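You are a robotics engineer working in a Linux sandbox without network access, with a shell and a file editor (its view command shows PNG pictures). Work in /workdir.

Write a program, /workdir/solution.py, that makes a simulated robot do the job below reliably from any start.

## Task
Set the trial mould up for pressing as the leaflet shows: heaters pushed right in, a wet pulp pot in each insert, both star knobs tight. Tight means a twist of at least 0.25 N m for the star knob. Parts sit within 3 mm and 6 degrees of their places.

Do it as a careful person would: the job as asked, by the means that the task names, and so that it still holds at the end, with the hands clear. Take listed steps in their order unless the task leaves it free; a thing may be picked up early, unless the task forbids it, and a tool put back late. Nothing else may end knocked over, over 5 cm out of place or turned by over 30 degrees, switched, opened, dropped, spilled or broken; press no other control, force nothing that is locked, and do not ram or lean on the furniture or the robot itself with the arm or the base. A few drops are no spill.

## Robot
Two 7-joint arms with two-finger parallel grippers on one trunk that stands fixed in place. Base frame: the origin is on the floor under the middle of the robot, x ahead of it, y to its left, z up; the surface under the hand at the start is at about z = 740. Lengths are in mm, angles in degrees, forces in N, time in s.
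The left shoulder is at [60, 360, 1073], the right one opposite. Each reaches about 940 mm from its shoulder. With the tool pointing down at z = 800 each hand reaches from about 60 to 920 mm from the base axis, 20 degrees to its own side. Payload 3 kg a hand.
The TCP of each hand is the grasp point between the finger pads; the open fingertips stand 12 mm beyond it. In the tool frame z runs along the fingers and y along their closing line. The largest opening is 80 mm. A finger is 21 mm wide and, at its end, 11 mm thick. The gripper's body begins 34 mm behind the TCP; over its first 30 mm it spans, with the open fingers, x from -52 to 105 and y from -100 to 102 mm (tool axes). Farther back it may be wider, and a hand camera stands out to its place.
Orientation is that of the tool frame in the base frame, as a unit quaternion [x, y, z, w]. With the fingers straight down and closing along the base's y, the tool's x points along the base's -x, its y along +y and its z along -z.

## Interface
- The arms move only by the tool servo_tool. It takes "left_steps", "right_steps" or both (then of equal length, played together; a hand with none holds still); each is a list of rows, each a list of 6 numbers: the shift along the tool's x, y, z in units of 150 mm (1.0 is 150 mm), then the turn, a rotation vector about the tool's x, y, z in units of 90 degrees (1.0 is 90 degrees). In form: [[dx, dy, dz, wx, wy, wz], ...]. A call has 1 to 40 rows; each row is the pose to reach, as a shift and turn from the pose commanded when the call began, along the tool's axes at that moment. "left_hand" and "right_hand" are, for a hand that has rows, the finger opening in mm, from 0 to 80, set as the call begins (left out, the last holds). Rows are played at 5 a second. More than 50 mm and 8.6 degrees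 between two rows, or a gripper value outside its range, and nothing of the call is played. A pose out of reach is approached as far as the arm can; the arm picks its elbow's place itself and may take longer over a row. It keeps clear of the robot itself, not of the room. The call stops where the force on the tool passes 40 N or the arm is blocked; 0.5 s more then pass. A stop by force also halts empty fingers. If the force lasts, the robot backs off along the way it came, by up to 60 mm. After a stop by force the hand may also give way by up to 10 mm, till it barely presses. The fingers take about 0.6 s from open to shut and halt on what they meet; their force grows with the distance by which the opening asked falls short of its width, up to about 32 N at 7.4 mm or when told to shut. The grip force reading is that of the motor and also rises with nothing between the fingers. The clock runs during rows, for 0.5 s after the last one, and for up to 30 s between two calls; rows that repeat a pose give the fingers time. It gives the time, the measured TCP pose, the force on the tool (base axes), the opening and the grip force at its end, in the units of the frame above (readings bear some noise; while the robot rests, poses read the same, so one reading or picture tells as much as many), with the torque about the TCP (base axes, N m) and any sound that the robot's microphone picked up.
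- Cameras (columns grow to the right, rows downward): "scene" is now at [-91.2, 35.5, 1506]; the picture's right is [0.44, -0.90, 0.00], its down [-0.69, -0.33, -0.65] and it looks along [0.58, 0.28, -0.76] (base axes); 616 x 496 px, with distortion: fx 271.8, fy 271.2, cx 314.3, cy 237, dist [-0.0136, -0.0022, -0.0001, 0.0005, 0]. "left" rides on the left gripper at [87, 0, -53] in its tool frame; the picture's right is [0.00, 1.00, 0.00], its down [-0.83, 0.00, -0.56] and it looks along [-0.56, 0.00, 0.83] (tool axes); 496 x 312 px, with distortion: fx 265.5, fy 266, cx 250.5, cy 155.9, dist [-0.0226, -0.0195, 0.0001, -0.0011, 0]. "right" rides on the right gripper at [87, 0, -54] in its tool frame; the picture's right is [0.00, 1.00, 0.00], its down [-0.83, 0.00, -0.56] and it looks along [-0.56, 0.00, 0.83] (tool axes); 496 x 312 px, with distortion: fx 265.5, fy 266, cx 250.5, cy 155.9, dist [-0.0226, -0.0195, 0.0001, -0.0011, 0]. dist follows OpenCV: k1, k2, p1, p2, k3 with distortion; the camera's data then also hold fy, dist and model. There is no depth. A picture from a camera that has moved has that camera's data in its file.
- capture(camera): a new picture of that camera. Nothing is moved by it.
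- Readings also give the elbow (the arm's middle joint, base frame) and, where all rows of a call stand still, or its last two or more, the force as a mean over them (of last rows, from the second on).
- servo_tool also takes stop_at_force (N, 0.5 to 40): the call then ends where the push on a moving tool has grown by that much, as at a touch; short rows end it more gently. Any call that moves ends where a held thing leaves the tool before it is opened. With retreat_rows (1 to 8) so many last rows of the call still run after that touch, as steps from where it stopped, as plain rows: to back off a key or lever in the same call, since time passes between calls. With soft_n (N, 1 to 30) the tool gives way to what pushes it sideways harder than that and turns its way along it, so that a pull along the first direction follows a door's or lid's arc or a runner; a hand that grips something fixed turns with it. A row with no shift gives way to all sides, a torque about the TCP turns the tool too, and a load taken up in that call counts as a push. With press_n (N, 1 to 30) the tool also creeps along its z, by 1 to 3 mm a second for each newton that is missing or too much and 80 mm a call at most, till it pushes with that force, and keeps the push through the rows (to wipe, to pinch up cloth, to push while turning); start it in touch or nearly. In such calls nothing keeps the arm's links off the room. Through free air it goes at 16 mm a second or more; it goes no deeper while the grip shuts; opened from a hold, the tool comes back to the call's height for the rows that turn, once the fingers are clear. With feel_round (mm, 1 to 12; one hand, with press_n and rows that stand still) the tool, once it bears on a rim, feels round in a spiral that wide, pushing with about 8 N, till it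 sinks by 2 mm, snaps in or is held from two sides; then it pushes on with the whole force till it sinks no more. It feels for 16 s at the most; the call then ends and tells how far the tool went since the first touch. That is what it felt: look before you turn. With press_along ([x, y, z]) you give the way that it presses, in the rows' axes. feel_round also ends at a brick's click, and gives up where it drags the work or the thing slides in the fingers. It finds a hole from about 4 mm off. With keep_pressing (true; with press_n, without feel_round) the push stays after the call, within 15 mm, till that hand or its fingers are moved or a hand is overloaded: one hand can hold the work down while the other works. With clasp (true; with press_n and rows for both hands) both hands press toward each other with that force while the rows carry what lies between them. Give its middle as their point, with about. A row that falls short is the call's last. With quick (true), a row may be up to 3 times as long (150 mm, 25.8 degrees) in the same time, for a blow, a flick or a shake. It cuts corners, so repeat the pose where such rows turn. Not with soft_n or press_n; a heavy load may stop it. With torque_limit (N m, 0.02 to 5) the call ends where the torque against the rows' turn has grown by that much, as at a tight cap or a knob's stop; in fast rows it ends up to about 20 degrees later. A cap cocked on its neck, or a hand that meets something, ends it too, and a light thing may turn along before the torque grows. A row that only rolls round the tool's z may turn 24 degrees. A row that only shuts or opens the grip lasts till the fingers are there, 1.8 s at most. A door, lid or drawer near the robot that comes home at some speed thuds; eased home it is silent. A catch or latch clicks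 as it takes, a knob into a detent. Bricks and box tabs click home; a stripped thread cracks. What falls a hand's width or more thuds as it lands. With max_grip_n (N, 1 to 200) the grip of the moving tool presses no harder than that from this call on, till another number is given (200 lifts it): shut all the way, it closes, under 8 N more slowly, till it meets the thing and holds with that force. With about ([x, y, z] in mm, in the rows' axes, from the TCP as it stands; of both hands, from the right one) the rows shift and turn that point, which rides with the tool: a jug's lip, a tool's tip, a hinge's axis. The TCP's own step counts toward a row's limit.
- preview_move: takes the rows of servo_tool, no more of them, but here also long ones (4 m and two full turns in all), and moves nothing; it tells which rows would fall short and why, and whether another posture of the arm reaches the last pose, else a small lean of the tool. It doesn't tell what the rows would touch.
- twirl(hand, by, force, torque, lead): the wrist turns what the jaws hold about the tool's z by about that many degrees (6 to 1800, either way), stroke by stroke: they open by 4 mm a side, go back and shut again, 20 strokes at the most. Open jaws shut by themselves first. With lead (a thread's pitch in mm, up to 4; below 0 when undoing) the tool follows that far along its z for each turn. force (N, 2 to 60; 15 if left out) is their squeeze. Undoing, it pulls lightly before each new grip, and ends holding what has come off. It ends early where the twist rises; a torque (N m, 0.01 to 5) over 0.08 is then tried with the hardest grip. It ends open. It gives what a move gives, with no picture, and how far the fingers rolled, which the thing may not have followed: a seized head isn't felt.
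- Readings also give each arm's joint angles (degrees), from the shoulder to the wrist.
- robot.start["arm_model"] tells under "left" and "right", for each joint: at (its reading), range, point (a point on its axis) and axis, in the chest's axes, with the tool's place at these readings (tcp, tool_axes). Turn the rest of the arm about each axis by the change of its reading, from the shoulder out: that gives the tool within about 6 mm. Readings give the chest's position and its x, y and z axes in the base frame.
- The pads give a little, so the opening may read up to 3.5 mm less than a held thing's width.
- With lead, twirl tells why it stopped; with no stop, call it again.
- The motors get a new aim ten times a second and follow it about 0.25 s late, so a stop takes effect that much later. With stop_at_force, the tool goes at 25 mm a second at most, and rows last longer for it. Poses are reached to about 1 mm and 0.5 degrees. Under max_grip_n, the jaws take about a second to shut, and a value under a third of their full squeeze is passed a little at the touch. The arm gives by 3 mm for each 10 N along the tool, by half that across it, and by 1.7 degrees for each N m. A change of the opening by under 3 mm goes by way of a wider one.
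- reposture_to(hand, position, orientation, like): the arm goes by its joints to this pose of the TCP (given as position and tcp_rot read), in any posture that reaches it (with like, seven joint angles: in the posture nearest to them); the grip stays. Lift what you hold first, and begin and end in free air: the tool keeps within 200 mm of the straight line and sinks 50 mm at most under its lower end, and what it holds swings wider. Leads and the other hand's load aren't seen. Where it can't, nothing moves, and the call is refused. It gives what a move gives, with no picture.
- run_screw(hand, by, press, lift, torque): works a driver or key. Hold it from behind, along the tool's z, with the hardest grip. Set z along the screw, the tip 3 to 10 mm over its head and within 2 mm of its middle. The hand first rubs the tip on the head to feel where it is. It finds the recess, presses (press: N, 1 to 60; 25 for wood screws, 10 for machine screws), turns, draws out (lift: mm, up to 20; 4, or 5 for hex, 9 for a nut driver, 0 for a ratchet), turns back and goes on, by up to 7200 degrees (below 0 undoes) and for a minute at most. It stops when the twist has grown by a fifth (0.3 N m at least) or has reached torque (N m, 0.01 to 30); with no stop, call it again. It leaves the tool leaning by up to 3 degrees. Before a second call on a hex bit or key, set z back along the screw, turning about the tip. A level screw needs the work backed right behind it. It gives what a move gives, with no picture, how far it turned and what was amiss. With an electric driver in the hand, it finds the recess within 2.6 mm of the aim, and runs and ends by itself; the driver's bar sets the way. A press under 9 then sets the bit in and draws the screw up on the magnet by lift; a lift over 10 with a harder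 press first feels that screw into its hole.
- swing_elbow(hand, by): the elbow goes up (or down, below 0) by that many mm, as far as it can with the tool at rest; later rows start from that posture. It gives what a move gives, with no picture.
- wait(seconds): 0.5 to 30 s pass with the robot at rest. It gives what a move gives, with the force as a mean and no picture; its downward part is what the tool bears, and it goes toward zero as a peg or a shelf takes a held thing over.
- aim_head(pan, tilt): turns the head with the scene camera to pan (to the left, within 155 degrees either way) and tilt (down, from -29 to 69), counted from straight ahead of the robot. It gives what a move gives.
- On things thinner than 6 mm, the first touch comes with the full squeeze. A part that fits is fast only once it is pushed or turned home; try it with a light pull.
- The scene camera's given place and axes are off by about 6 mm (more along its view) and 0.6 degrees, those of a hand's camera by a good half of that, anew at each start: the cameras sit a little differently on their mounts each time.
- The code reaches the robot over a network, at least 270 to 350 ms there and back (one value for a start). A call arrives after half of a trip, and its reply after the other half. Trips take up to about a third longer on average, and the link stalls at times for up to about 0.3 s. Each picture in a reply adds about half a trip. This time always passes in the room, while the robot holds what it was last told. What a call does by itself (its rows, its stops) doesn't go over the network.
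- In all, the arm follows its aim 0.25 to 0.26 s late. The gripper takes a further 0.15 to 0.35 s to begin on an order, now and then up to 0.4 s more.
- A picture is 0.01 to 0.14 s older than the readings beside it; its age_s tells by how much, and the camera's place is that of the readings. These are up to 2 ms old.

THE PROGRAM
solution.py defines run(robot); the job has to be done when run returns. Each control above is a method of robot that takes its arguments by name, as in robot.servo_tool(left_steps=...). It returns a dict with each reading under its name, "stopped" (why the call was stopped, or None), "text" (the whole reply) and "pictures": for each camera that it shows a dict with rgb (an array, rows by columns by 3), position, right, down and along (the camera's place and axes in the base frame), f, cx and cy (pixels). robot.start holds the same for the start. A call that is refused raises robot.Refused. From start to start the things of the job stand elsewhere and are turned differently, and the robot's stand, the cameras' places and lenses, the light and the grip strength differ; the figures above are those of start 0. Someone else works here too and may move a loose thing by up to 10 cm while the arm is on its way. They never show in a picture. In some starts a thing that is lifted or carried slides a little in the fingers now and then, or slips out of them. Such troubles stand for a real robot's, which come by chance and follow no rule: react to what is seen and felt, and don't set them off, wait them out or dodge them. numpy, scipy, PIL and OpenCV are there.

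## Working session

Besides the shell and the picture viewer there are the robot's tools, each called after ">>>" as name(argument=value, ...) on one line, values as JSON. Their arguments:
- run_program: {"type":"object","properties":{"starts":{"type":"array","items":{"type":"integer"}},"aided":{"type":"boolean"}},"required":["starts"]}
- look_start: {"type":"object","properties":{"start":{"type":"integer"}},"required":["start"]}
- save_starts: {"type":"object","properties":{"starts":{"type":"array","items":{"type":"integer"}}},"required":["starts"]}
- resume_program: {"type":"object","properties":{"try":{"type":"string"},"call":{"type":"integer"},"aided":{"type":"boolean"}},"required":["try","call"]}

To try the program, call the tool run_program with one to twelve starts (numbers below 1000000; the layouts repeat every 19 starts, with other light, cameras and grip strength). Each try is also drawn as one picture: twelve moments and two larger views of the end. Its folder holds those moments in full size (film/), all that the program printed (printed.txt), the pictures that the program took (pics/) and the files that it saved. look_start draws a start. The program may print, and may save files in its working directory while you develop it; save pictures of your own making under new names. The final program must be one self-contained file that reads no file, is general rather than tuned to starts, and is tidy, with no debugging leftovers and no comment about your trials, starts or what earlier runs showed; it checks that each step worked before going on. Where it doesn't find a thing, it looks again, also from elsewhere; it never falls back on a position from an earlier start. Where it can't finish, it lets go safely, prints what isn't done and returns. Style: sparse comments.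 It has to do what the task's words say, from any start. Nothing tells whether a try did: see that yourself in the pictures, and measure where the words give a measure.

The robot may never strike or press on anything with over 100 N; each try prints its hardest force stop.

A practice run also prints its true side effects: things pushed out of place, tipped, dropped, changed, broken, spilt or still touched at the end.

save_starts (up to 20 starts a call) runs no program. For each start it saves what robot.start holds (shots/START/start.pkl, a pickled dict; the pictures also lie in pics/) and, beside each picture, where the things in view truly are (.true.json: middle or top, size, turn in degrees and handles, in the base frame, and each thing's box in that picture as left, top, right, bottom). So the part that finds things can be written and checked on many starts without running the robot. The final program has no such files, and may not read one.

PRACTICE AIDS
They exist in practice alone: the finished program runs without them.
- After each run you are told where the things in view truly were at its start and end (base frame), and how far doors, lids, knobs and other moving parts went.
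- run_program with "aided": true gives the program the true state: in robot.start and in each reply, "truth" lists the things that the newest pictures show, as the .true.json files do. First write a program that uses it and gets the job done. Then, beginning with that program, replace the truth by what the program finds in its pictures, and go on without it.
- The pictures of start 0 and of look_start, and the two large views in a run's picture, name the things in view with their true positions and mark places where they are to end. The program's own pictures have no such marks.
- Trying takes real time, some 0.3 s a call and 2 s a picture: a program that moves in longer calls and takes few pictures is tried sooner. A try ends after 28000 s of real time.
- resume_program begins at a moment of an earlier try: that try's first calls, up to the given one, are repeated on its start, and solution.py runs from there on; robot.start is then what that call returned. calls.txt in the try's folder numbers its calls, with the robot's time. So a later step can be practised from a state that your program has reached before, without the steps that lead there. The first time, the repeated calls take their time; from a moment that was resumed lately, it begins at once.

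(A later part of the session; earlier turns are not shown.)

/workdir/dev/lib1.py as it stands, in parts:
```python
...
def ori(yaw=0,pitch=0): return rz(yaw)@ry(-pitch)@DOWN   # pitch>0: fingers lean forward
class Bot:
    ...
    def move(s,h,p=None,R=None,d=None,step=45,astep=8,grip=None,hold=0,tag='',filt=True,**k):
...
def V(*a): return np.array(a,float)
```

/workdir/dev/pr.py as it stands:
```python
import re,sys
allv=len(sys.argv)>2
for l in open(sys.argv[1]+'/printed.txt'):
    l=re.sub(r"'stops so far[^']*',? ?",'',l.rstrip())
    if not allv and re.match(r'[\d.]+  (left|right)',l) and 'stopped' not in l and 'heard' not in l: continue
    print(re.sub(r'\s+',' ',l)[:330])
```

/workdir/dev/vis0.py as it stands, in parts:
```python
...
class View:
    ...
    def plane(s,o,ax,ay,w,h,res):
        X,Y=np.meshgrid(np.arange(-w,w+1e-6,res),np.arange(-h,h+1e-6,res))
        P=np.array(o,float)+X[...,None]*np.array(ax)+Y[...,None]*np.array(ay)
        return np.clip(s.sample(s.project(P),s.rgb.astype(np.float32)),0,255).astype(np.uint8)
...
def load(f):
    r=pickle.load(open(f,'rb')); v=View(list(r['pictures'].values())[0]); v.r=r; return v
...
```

```bash
cd /workdir; python3 dev/pr.py runs/017_start27 | cut -c1-170 | head -32
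```

```text
788.6 rep right cmd [505. -10. 870.] d [-0.2 -0.9 -0.6] [ 0. -0.2 -0.2] F [0.8, 0.0, 0.2] T [0.01, 0.0, -0.02] w 54.9 0.0
792.0 grip right cmd [504.9 -9.9 851.9] d [-0. 1.9 0.3] [ 0.1 -0.1 -0.2] F [2.7, 0.7, 0.3] T [0.06, -0.24, 0.01] w 36.6 29.1
793.2 turn 95 right cmd [504.9 -9.9 851.9] d [-0. 1.9 0.3] [ 0.1 -0.2 0.5] F [4.0, 2.3, 0.3] T [-0.04, 0.06, 0.22] w 36.6 28.7
 [(846.0, -24.0)]
794.8 turn 93 right cmd [504.9 -9.9 851.9] d [0.1 1.5 0.3] [ 0.1 -0.2 0.5] F [1.7, 2.8, -0.1] T [-0.03, -0.01, 0.22] w 36.6 28.5
 [(846.0, -25.0)]
797.2 turn 91 right cmd [504.9 -9.9 851.9] d [-0.1 -0.9 -0.6] [0. 0. 0.3] F [-0.1, 0.4, -0.1] T [0.01, 0.0, 0.11] w 36.4 28.9
 [(846.0, -26.0)]
798.9 turn 89 right cmd [504.9 -9.9 851.9] d [-0.1 -0.9 -0.4] [-0.1 -0.1 0.2] F [1.3, 0.7, -4.8] T [0.0, -0.06, 0.21] w 36.2 27.8
 [(846.0, -26.0)]
800.5 turn 87 right cmd [504.9 -9.9 851.9] d [-0.1 -1. -0.2] [0. 0. 0.4] F [-0.8, 0.1, -3.1] T [0.0, -0.01, 0.14] w 36.2 28.3
 [(846.0, -26.0)]
802.2 turn 85 right cmd [504.9 -9.9 851.9] d [-0.1 -0.9 -0.1] [-0.1 0.1 0.2] F [-0.1, -0.4, -1.0] T [-0.02, 0.04, 0.12] w 36.0 27.4
 [(846.0, -27.0)]
803.9 turn 83 right cmd [504.9 -9.9 851.9] d [0.3 0.2 1.1] [0. 0. 0.4] F [0.4, -0.2, 0.7] T [-0.02, -0.04, 0.08] w 36.3 27.3
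 [(846.0, -27.0)]
805.5 turn 81 right cmd [504.9 -9.9 851.9] d [0.3 0.2 1.2] [-0.1 -0.1 0.1] F [-0.7, 0.0, -0.8] T [-0.01, -0.05, 0.07] w 35.7 26.8
 [(846.0, -27.0)]
807.2 turn 76 right cmd [504.9 -9.9 851.9] d [0.3 0.2 1.3] [0. 0. 0.4] F [0.7, 0.5, -0.7] T [-0.02, 0.0, 0.29] w 35.8 26.7
 [(846.0, -29.0)]
808.9 turn 71 right cmd [504.9 -9.9 851.9] d [0.4 0.4 1.4] [0. 0. 0.7] F [-1.6, 0.6, 0.0] T [0.03, 0.0, 0.3] w 35.8 26.5
 [(846.0, -31.0)]
810.5 turn 66 right cmd [504.9 -9.9 851.9] d [0.3 0.3 1.5] [-0.1 -0.1 0.3] F [-0.3, 1.2, 0.0] T [-0.03, -0.02, 0.28] w 35.8 27.1
 [(846.0, -33.0)]
812.2 turn 61 right cmd [504.9 -9.9 851.9] d [-0.7 0.5 0.1] [0. 0. 0.6] F [-0.5, -0.3, 0.2] T [0.0, -0.02, 0.22] w 36.2 28.1
 [(846.0, -34.0)]
814.6 turn 56 right cmd [504.9 -9.9 851.9] d [-0.6 0.4 0.1] [0. 0. 0.2] F [-1.2, 0.5, 2.8] T [-0.01, 0.0, 0.06] w 36.3 28.7
 [(846.0, -36.0)]
816.2 turn 51 right cmd [504.9 -9.9 851.9] d [-0.8 0.1 -0. ] [0.1 0. 0.4] F [-0.3, -1.5, 3.1] T [-0.05, 0.01, 0.12] w 36.3 29.3
 [(846.0, -37.0)]
 TRUE star knob [([505.0, -10.0, 846.0], -37.0, 0), ([505.0, 210.0, 846.0], 112.0, 0)]
823.5 rep right cmd [505. 210. 870.] d [ 1.1 -1. -0.1] [-0.1 0.1 0. ] F [1.7, -1.1, 0.0] T [0.06, 0.05, 0.01] w 55.4 0.0
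```

```bash
cd /workdir; python3 - <<'E'
import pickle
r=pickle.load(open('runs/017_start27/x.pkl','rb'))
for t in r['truth']:
    if t['name'] in('star knob','mould base','punch plate'): print(t)
E
python3 - <<'E'
import sys; sys.path.insert(0,'/workdir/dev')
from vis0 import *
v=load('/workdir/runs/016_start27/knob00.pkl')
a=v.plane([533,-320,757],[0,-1,0],[-1,0,0],28,28,0.08)
v=load('/workdir/runs/016_start27/knob400.pkl')
b=v.plane([505,-10,859.5],[0,-1,0],[-1,0,0],28,28,0.08)
im=np.hstack([a,b]); im=np.clip((im/255.)**0.6*280,0,255).astype(np.uint8).copy()
for o in(350,1051):
    for r in(15,18.5,20): cv2.circle(im,(o,350),int(r/0.08),(255,0,0),1)
cv2.imwrite('/workdir/tmp/a.png',im[:,:,::-1])
E
```

```text
{'name': 'punch plate', 'centre': [505.0, 100.0, 818.0], 'size': [252.0, 48.0, 39.0], 'yaw': -90.0, 'tilt': 0, 'foot_top_z': [799.0, 838.0]}
{'name': 'star knob', 'centre': [505.0, -10.0, 846.0], 'size': [37.0, 37.0, 17.0], 'yaw': -37.0, 'tilt': 0, 'foot_top_z': [838.0, 855.0]}
{'name': 'star knob', 'centre': [505.0, 210.0, 846.0], 'size': [37.0, 37.0, 17.0], 'yaw': 142.0, 'tilt': 0, 'foot_top_z': [838.0, 855.0]}
{'name': 'mould base', 'centre': [505.0, 100.0, 794.0], 'size': [264.0, 108.0, 107.0], 'yaw': -90.0, 'tilt': 0, 'foot_top_z': [740.0, 847.0]}
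```

View /workdir/tmp/a.png

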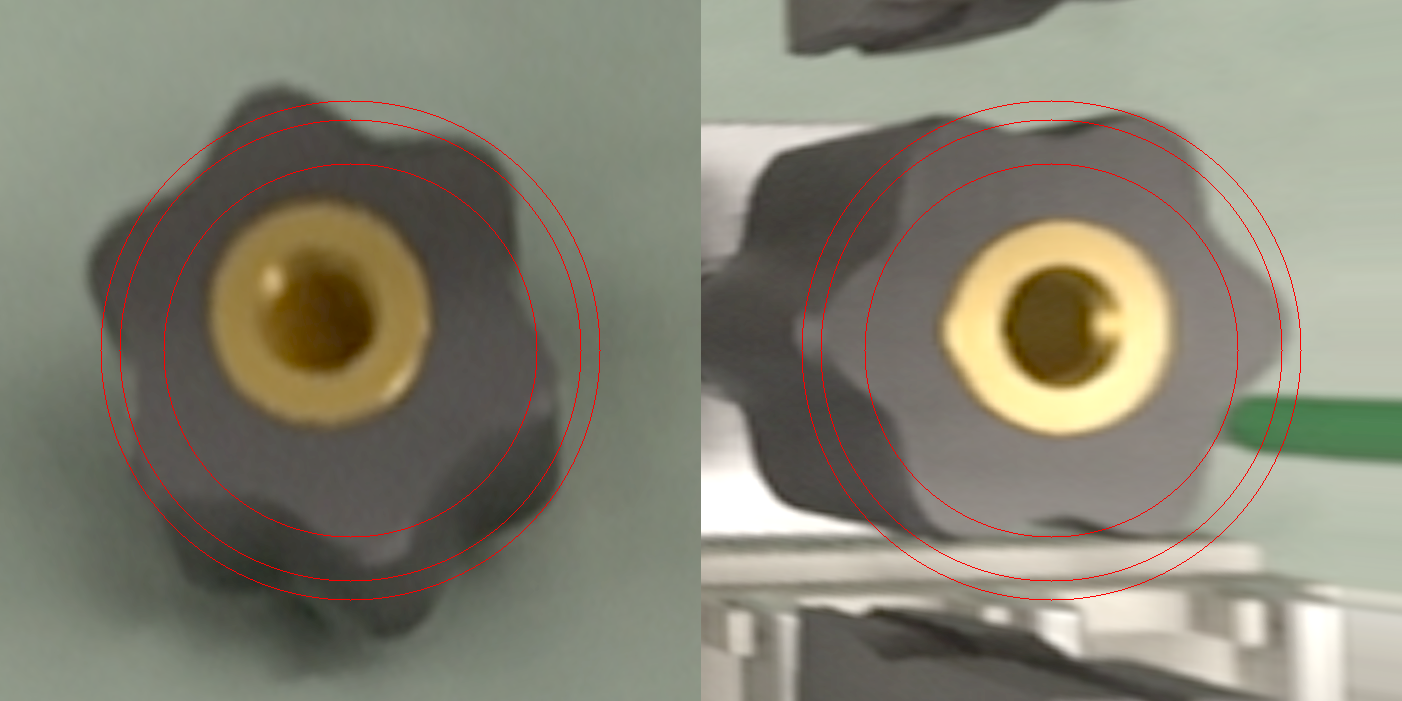

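```bash
cd /workdir; cat > dev/ex15.py <<'E'
def run(robot):
    b=Bot(robot); b.show=lambda *a: None
    def see(h): return [t for t in robot.capture(camera=h)['truth'] if t['name']=='wet pulp pot']
    h='left'; c=V(396,370,756)
    b.move(h,[396,370,900],ori(-90),grip=64)
    for i,(z,f) in enumerate(((771,8),(768,8),(765,8),(771,15),(768,15),(765,15),(771,8),(768,8),(765,8),(774,15),(771,5),(762,8))):
        g=V(c[0],c[1],z)
        b.move(h,g+[0,0,30],grip=64); b.move(h,g,hold=1); r=b.move(h,grip=0,hold=5,max_grip_n=f); s=f"z {z} f {f} w {r[h+'_gripper_width']} F {r[h+'_gripper_force']}"
        r=b.move(h,d=V(0,0,100),step=20,hold=2); t=min(see(h),key=lambda t:np.hypot(t['centre'][0]-c[0],t['centre'][1]-c[1]))
        print(s,'->',r[h+'_gripper_width'],r[h+'_gripper_force'],t['centre'],t['tilt'],'LOST' if r['stopped'] else '',flush=True)
        if not r['stopped']: b.move(h,g+[0,0,1],step=25,hold=1)
        b.move(h,grip=64,hold=3); b.move(h,g+[0,0,50]); t=min(see(h),key=lambda t:np.hypot(t['centre'][0]-c[0],t['centre'][1]-c[1])); c=V(*t['centre'])
        if t['tilt']>10: print('tipped',t); c=V(393,453,756)
E
cat dev/lib1.py dev/ex15.py > solution.py
```

```text
(no output)
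```

>>> run_program(starts=[8,27,46,65], aided=true)

```text
start 8: the program ran to its end; ended at 207 s after 108 calls; force stops 8, the hardest at 47 N; side effects: mo pot1 is still touched; picture: runs/018_start8/film.png
truly, at the start (base frame, mm): cartridge heater middle [395.0, -108.0, 764.0], turned -89.0 degrees; cavity insert middle [354.0, 228.0, 760.0], turned 20.0 degrees; wet pulp pot middle [486.0, 283.0, 756.0], turned 177.0 degrees; cartridge heater middle [396.0, -166.0, 764.0], turned -89.0 degrees; cavity insert middle [324.0, 374.0, 760.0], turned 86.0 degrees; wet pulp pot middle [396.0, 370.0, 756.0], turned -96.0 degrees; cartridge heater middle [397.0, -224.0, 764.0], turned -89.0 degrees; cavity insert middle [393.0, 568.0, 760.0], turned -122.0 degrees; wet pulp pot middle [393.0, 453.0, 756.0], turned -107.0 degrees; heat sensor middle [482.0, -229.0, 759.0], turned -40.0 degrees; punch plate middle [615.0, 397.0, 763.0], turned -70.0 degrees; stop sleeve middle [543.0, -74.0, 758.0], turned -59.0 degrees; stop sleeve middle [360.0, 118.0, 758.0], turned -41.0 degrees; star knob middle [533.0, -320.0, 749.0], turned -107.0 degrees; star knob middle [620.0, -208.0, 749.0], turned 94.0 degrees; mould leaflet middle [790.0, 6.0, 873.0], turned -86.0 degrees
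truly, at the end (base frame, mm): cartridge heater middle [395.0, -108.0, 764.0], turned -89.0 degrees; cavity insert middle [354.0, 228.0, 760.0], turned 20.0 degrees; wet pulp pot middle [486.0, 283.0, 756.0], turned 177.0 degrees; cartridge heater middle [396.0, -166.0, 764.0], turned -89.0 degrees; cavity insert middle [316.0, 374.0, 760.0], turned 84.0 degrees; wet pulp pot middle [369.0, 369.0, 801.0], turned -107.0 degrees; cartridge heater middle [397.0, -224.0, 764.0], turned -89.0 degrees; cavity insert middle [393.0, 568.0, 760.0], turned -122.0 degrees; wet pulp pot middle [393.0, 453.0, 756.0], turned -107.0 degrees; heat sensor middle [482.0, -229.0, 759.0], turned -40.0 degrees; punch plate middle [615.0, 397.0, 763.0], turned -70.0 degrees; stop sleeve middle [543.0, -74.0, 758.0], turned -59.0 degrees; stop sleeve middle [360.0, 118.0, 758.0], turned -41.0 degrees; star knob middle [533.0, -320.0, 749.0], turned -107.0 degrees; star knob middle [620.0, -208.0, 749.0], turned 94.0 degrees; white plate rest middle [574.0, 413.0, 758.0], turned -91.0 degrees
z 771 f 8 w 47.3 F 7.3 -> 47.3 7.8 [395.0, 370.0, 856.0] 0 
z 768 f 8 w 46.9 F 7.4 -> 46.9 7.7 [397.0, 369.0, 855.0] 0 
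z 765 f 8 w 47.2 F 7.8 -> 47.2 7.0 [397.0, 369.0, 856.0] 0 
z 771 f 15 w 47.0 F 13.7 -> 47.0 13.4 [397.0, 368.0, 856.0] 0 
z 768 f 15 w 46.7 F 13.5 -> 46.7 12.8 [397.0, 369.0, 856.0] 0 
z 765 f 15 w 46.7 F 13.8 -> 21.8 0.1 [373.0, 370.0, 756.0] 0 LOST
z 771 f 8 w 0.1 F 15.7 -> 0.1 16.6 [373.0, 370.0, 756.0] 0 
z 768 f 8 w 0.0 F 10.0 -> 0.0 10.4 [375.0, 371.0, 756.0] 0 
z 765 f 8 w 0.0 F 0.8 -> 0.0 0.5 [373.0, 370.0, 756.0] 0 
z 774 f 15 w 0.0 F 21.4 -> 0.0 20.3 [371.0, 371.0, 756.0] 0 
z 771 f 5 w 0.0 F 21.6 -> 0.0 20.6 [371.0, 373.0, 756.0] 0 
z 762 f 8 w 0.6 F 0.1 -> 0.6 0.1 [370.0, 372.0, 756.0] 0

start 27: the program ran to its end; ended at 177 s after 109 calls; force stops 1, the hardest at 40 N; side effects: none; picture: runs/018_start27/film.png
truly, at the start (base frame, mm): cartridge heater middle [395.0, -107.0, 764.0], turned -89.0 degrees; cavity insert middle [354.0, 228.0, 760.0], turned 20.0 degrees; wet pulp pot middle [486.0, 284.0, 756.0], turned 177.0 degrees; cartridge heater middle [396.0, -165.0, 764.0], turned -89.0 degrees; cavity insert middle [323.0, 374.0, 760.0], turned 86.0 degrees; wet pulp pot middle [396.0, 370.0, 756.0], turned -96.0 degrees; cartridge heater middle [397.0, -223.0, 764.0], turned -89.0 degrees; cavity insert middle [392.0, 568.0, 760.0], turned -122.0 degrees; wet pulp pot middle [393.0, 453.0, 756.0], turned -107.0 degrees; heat sensor middle [482.0, -229.0, 759.0], turned -40.0 degrees; punch plate middle [614.0, 397.0, 763.0], turned -70.0 degrees; stop sleeve middle [543.0, -73.0, 758.0], turned -59.0 degrees; stop sleeve middle [360.0, 118.0, 758.0], turned -41.0 degrees; star knob middle [533.0, -320.0, 749.0], turned -107.0 degrees; star knob middle [620.0, -208.0, 749.0], turned 94.0 degrees; mould base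 middle [505.0, 100.0, 794.0], turned -90.0 degrees
truly, at the end (base frame, mm): cartridge heater middle [395.0, -107.0, 764.0], turned -89.0 degrees; cavity insert middle [354.0, 228.0, 760.0], turned 20.0 degrees; wet pulp pot middle [486.0, 284.0, 756.0], turned 177.0 degrees; cartridge heater middle [396.0, -165.0, 764.0], turned -89.0 degrees; cavity insert middle [313.0, 375.0, 760.0], turned 83.0 degrees; wet pulp pot middle [396.0, 371.0, 756.0], turned -105.0 degrees; cartridge heater middle [397.0, -223.0, 764.0], turned -89.0 degrees; wet pulp pot middle [393.0, 453.0, 756.0], turned -107.0 degrees; heat sensor middle [482.0, -229.0, 759.0], turned -40.0 degrees; stop sleeve middle [543.0, -73.0, 758.0], turned -59.0 degrees; stop sleeve middle [360.0, 118.0, 758.0], turned -41.0 degrees; star knob middle [533.0, -320.0, 749.0], turned -107.0 degrees; star knob middle [620.0, -208.0, 749.0], turned 94.0 degrees; white plate rest middle [574.0, 413.0, 758.0], turned -91.0 degrees; mould base middle [505.0, 100.0, 794.0], turned -90.0 degrees; white sensor block middle [395.0, -310.0, 749.0], turned -90.0 degrees
z 771 f 8 w 47.2 F 8.4 -> 47.2 7.7 [396.0, 371.0, 856.0] 0 
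z 768 f 8 w 47.1 F 8.0 -> 47.1 8.4 [397.0, 372.0, 856.0] 0 
z 765 f 8 w 46.7 F 7.5 -> 46.7 7.8 [399.0, 370.0, 856.0] 0 
z 771 f 15 w 47.1 F 14.7 -> 47.1 14.5 [398.0, 373.0, 856.0] 0 
z 768 f 15 w 46.7 F 14.1 -> 46.7 14.4 [395.0, 369.0, 856.0] 1 
z 765 f 15 w 46.7 F 13.9 -> 46.7 13.7 [396.0, 371.0, 857.0] 0 
z 771 f 8 w 46.7 F 8.1 -> 46.7 8.6 [395.0, 370.0, 858.0] 0 
z 768 f 8 w 46.7 F 8.4 -> 46.7 8.4 [395.0, 370.0, 856.0] 0 
z 765 f 8 w 46.1 F 8.3 -> 46.1 8.2 [395.0, 371.0, 856.0] 0 
z 774 f 15 w 46.0 F 14.4 -> 46.0 14.1 [395.0, 373.0, 856.0] 0 
z 771 f 5 w 46.0 F 3.2 -> 46.0 3.4 [394.0, 371.0, 856.0] 0 
z 762 f 8 w 45.8 F 7.3 -> 45.8 7.6 [396.0, 373.0, 856.0] 0

start 46: the program ran to its end; ended at 188 s after 109 calls; force stops 1, the hardest at 42 N; side effects: none; picture: runs/018_start46/film.png
truly, at the start (base frame, mm): cartridge heater middle [395.0, -107.0, 764.0], turned -89.0 degrees; cavity insert middle [354.0, 228.0, 760.0], turned 20.0 degrees; wet pulp pot middle [486.0, 284.0, 756.0], turned 177.0 degrees; cartridge heater middle [396.0, -165.0, 764.0], turned -89.0 degrees; cavity insert middle [323.0, 374.0, 760.0], turned 86.0 degrees; wet pulp pot middle [396.0, 370.0, 756.0], turned -96.0 degrees; cartridge heater middle [397.0, -223.0, 764.0], turned -89.0 degrees; cavity insert middle [392.0, 568.0, 760.0], turned -122.0 degrees; wet pulp pot middle [393.0, 453.0, 756.0], turned -107.0 degrees; heat sensor middle [482.0, -229.0, 759.0], turned -40.0 degrees; punch plate middle [614.0, 397.0, 763.0], turned -70.0 degrees; stop sleeve middle [543.0, -73.0, 758.0], turned -59.0 degrees; stop sleeve middle [360.0, 118.0, 758.0], turned -41.0 degrees; star knob middle [533.0, -320.0, 749.0], turned -107.0 degrees; star knob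 middle [620.0, -208.0, 749.0], turned 94.0 degrees; white sensor block middle [395.0, -310.0, 749.0], turned -90.0 degrees
truly, at the end (base frame, mm): cartridge heater middle [395.0, -107.0, 764.0], turned -89.0 degrees; cavity insert middle [354.0, 228.0, 760.0], turned 20.0 degrees; wet pulp pot middle [486.0, 284.0, 756.0], turned 177.0 degrees; cartridge heater middle [396.0, -165.0, 764.0], turned -89.0 degrees; cavity insert middle [315.0, 375.0, 760.0], turned 85.0 degrees; wet pulp pot middle [365.0, 327.0, 756.0], turned -105.0 degrees; cartridge heater middle [397.0, -223.0, 764.0], turned -89.0 degrees; heat sensor middle [482.0, -229.0, 759.0], turned -40.0 degrees; stop sleeve middle [543.0, -73.0, 758.0], turned -59.0 degrees; stop sleeve middle [360.0, 118.0, 758.0], turned -41.0 degrees; star knob middle [533.0, -320.0, 749.0], turned -107.0 degrees; star knob middle [620.0, -208.0, 749.0], turned 94.0 degrees; mould base middle [505.0, 100.0, 794.0], turned -90.0 degrees; white sensor block middle [395.0, -310.0, 749.0], turned -90.0 degrees; white heater cradle middle [399.0, -165.0, 752.0], turned -89.0 degrees
z 771 f 8 w 0.0 F 8.1 -> 0.0 7.7 [360.0, 326.0, 756.0] 0 
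z 768 f 8 w 47.0 F 9.6 -> 47.0 8.6 [360.0, 326.0, 855.0] 0 
z 765 f 8 w 46.9 F 6.0 -> 46.9 6.4 [362.0, 327.0, 856.0] 0 
z 771 f 15 w 47.0 F 12.3 -> 47.0 12.6 [360.0, 327.0, 855.0] 0 
z 768 f 15 w 46.3 F 12.7 -> 46.3 11.6 [358.0, 323.0, 856.0] 0 
z 765 f 15 w 46.4 F 12.4 -> 46.4 12.1 [360.0, 323.0, 856.0] 0 
z 771 f 8 w 46.1 F 8.3 -> 46.1 9.2 [359.0, 326.0, 857.0] 0 
z 768 f 8 w 46.1 F 8.5 -> 46.1 8.5 [357.0, 328.0, 854.0] 0 
z 765 f 8 w 45.9 F 8.5 -> 45.9 9.0 [360.0, 328.0, 855.0] 1 
z 774 f 15 w 45.9 F 12.0 -> 45.9 12.6 [361.0, 330.0, 855.0] 0 
z 771 f 5 w 46.1 F 8.4 -> 46.1 8.2 [362.0, 329.0, 858.0] 0 
z 762 f 8 w 46.3 F 8.2 -> 46.3 8.1 [366.0, 329.0, 857.0] 0

start 65: the program ran to its end; ended at 177 s after 108 calls; force stops 1, the hardest at 40 N; side effects: none; picture: runs/018_start65/film.png
truly, at the start (base frame, mm): cartridge heater middle [395.0, -107.0, 764.0], turned -89.0 degrees; cavity insert middle [354.0, 228.0, 760.0], turned 20.0 degrees; wet pulp pot middle [486.0, 284.0, 756.0], turned 177.0 degrees; cartridge heater middle [396.0, -165.0, 764.0], turned -89.0 degrees; cavity insert middle [323.0, 374.0, 760.0], turned 86.0 degrees; wet pulp pot middle [396.0, 370.0, 756.0], turned -96.0 degrees; cartridge heater middle [397.0, -223.0, 764.0], turned -89.0 degrees; cavity insert middle [392.0, 568.0, 760.0], turned -122.0 degrees; wet pulp pot middle [393.0, 453.0, 756.0], turned -107.0 degrees; heat sensor middle [482.0, -229.0, 759.0], turned -40.0 degrees; punch plate middle [614.0, 397.0, 763.0], turned -70.0 degrees; stop sleeve middle [543.0, -73.0, 758.0], turned -59.0 degrees; stop sleeve middle [360.0, 118.0, 758.0], turned -41.0 degrees; star knob middle [533.0, -320.0, 749.0], turned -107.0 degrees; star knob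 middle [620.0, -208.0, 749.0], turned 94.0 degrees; mould leaflet middle [790.0, 6.0, 873.0], turned -86.0 degrees
truly, at the end (base frame, mm): cartridge heater middle [395.0, -107.0, 764.0], turned -89.0 degrees; cavity insert middle [354.0, 228.0, 760.0], turned 20.0 degrees; wet pulp pot middle [486.0, 284.0, 756.0], turned 177.0 degrees; cartridge heater middle [396.0, -165.0, 764.0], turned -89.0 degrees; cavity insert middle [314.0, 375.0, 760.0], turned 84.0 degrees; wet pulp pot middle [395.0, 370.0, 756.0], turned -104.0 degrees; cartridge heater middle [397.0, -223.0, 764.0], turned -89.0 degrees; cavity insert middle [392.0, 568.0, 760.0], turned -122.0 degrees; wet pulp pot middle [393.0, 453.0, 756.0], turned -107.0 degrees; heat sensor middle [482.0, -229.0, 759.0], turned -40.0 degrees; punch plate middle [614.0, 397.0, 763.0], turned -70.0 degrees; stop sleeve middle [543.0, -73.0, 758.0], turned -59.0 degrees; stop sleeve middle [360.0, 118.0, 758.0], turned -41.0 degrees; star knob middle [533.0, -320.0, 749.0], turned -107.0 degrees; star knob middle [620.0, -208.0, 749.0], turned 94.0 degrees; white plate rest middle [574.0, 413.0, 758.0], turned -91.0 degrees
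z 771 f 8 w 47.3 F 6.5 -> 47.3 6.8 [395.0, 370.0, 855.0] 0 
z 768 f 8 w 47.2 F 6.9 -> 47.2 6.1 [396.0, 371.0, 856.0] 0 
z 765 f 8 w 47.1 F 6.6 -> 47.1 7.0 [396.0, 372.0, 855.0] 0 
z 771 f 15 w 46.8 F 13.7 -> 46.8 13.4 [395.0, 371.0, 856.0] 0 
z 768 f 15 w 46.5 F 13.4 -> 46.5 12.9 [395.0, 371.0, 857.0] 0 
z 765 f 15 w 46.8 F 12.5 -> 46.8 13.3 [395.0, 370.0, 856.0] 1 
z 771 f 8 w 47.0 F 6.9 -> 31.0 0.0 [396.0, 370.0, 756.0] 0 LOST
z 768 f 8 w 46.2 F 6.5 -> 46.2 7.0 [397.0, 371.0, 857.0] 0 
z 765 f 8 w 46.3 F 6.5 -> 46.3 6.7 [395.0, 370.0, 856.0] 0 
z 774 f 15 w 45.6 F 12.7 -> 45.6 13.8 [395.0, 371.0, 855.0] 0 
z 771 f 5 w 46.3 F 4.5 -> 46.3 4.0 [395.0, 371.0, 856.0] 0 
z 762 f 8 w 46.0 F 7.0 -> 46.0 7.0 [395.0, 370.0, 856.0] 0
```

```bash
cd /workdir; mkdir -p src; cat > dev/ex16.py <<'E'
import numpy as np, cv2, pickle
from scipy.spatial.transform import Rotation as Rot
def ori(yaw,pitch=0): return Rot.from_euler('ZY',[yaw,-pitch],degrees=True).as_matrix()@np.diag([-1.,1,-1])
def run(robot):
    last=robot.start; out=[]
    def go(T,grip):
        nonlocal last
        D={}
        for h,(p,R) in T.items():
            p0=np.array(last[h+'_position']); R0=Rot.from_quat(last[h+'_tcp_rot']).as_matrix()
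            D[h]=(R0.T@(p-p0),Rot.from_matrix(R0.T@R).as_rotvec(degrees=True))
        n=int(max(max(np.linalg.norm(d)/45,np.linalg.norm(w)/8) for d,w in D.values()))+1
        k={h+'_steps':[list(np.r_[d*i/n/150,w*i/n/90]) for i in list(range(1,n+1))+[n,n]] for h,(d,w) in D.items()}
        last=robot.servo_tool(**k,left_hand=grip,right_hand=grip)
    def snap(h):
        r=robot.capture(camera=h)
        out.append(dict(hand=h,pic=r['pictures'][h],truth=r.get('truth'),read={k:v for k,v in last.items() if k not in('pictures','text','truth','arm_model')}))
    for (x,pitch,y,g) in ((330,-30,-250,80),(520,-18,-250,10),(520,-18,50,10),(330,-30,50,40)):
        R=ori(0,pitch)
        go({h:(np.array([x,y+o,1070.])-R@[87,0,-53.5],R) for h,o in(('left',600),('right',0))},g)
        for h in('left','right'): snap(h)
    pickle.dump(out,open('survey.pkl','wb'))
E
cp dev/ex16.py solution.py; python3 - <<'E'
import pickle
for s in range(0,19,3):
    d=pickle.load(open(f'shots/{s}/start.pkl','rb')); print(s,d['left_position'],d['right_position'],d['left_tcp_rot'],d['head pan, tilt'])
E
```

```text
0 [416.4, 368.0, 1070.6] [635.0, -121.2, 1026.7] [0.0, 1.0, 0.0, 0.0] [26.0, 49.7]
3 [525.0, 166.1, 1012.2] [450.3, -270.8, 1096.3] [0.001, 1.0, 0.001, 0.0] [10.8, 51.2]
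6 [597.1, 265.5, 1061.8] [531.0, -196.1, 1046.8] [0.0, 1.0, 0.0, -0.001] [17.1, 48.2]
9 [593.8, 212.1, 1091.8] [622.2, -214.3, 1064.9] [0.0, 1.0, 0.0, 0.0] [12.5, 46.5]
12 [630.2, 271.6, 1066.7] [577.7, -254.6, 1101.9] [0.0, 1.0, -0.001, 0.0] [22.3, 39.1]
15 [587.4, 182.0, 1037.6] [471.4, -214.1, 1035.0] [0.0, 1.0, 0.0, 0.0] [16.2, 52.3]
18 [573.5, 241.3, 1071.4] [549.9, -192.9, 1080.9] [-0.001, 1.0, 0.001, 0.0] [20.8, 49.5]
```

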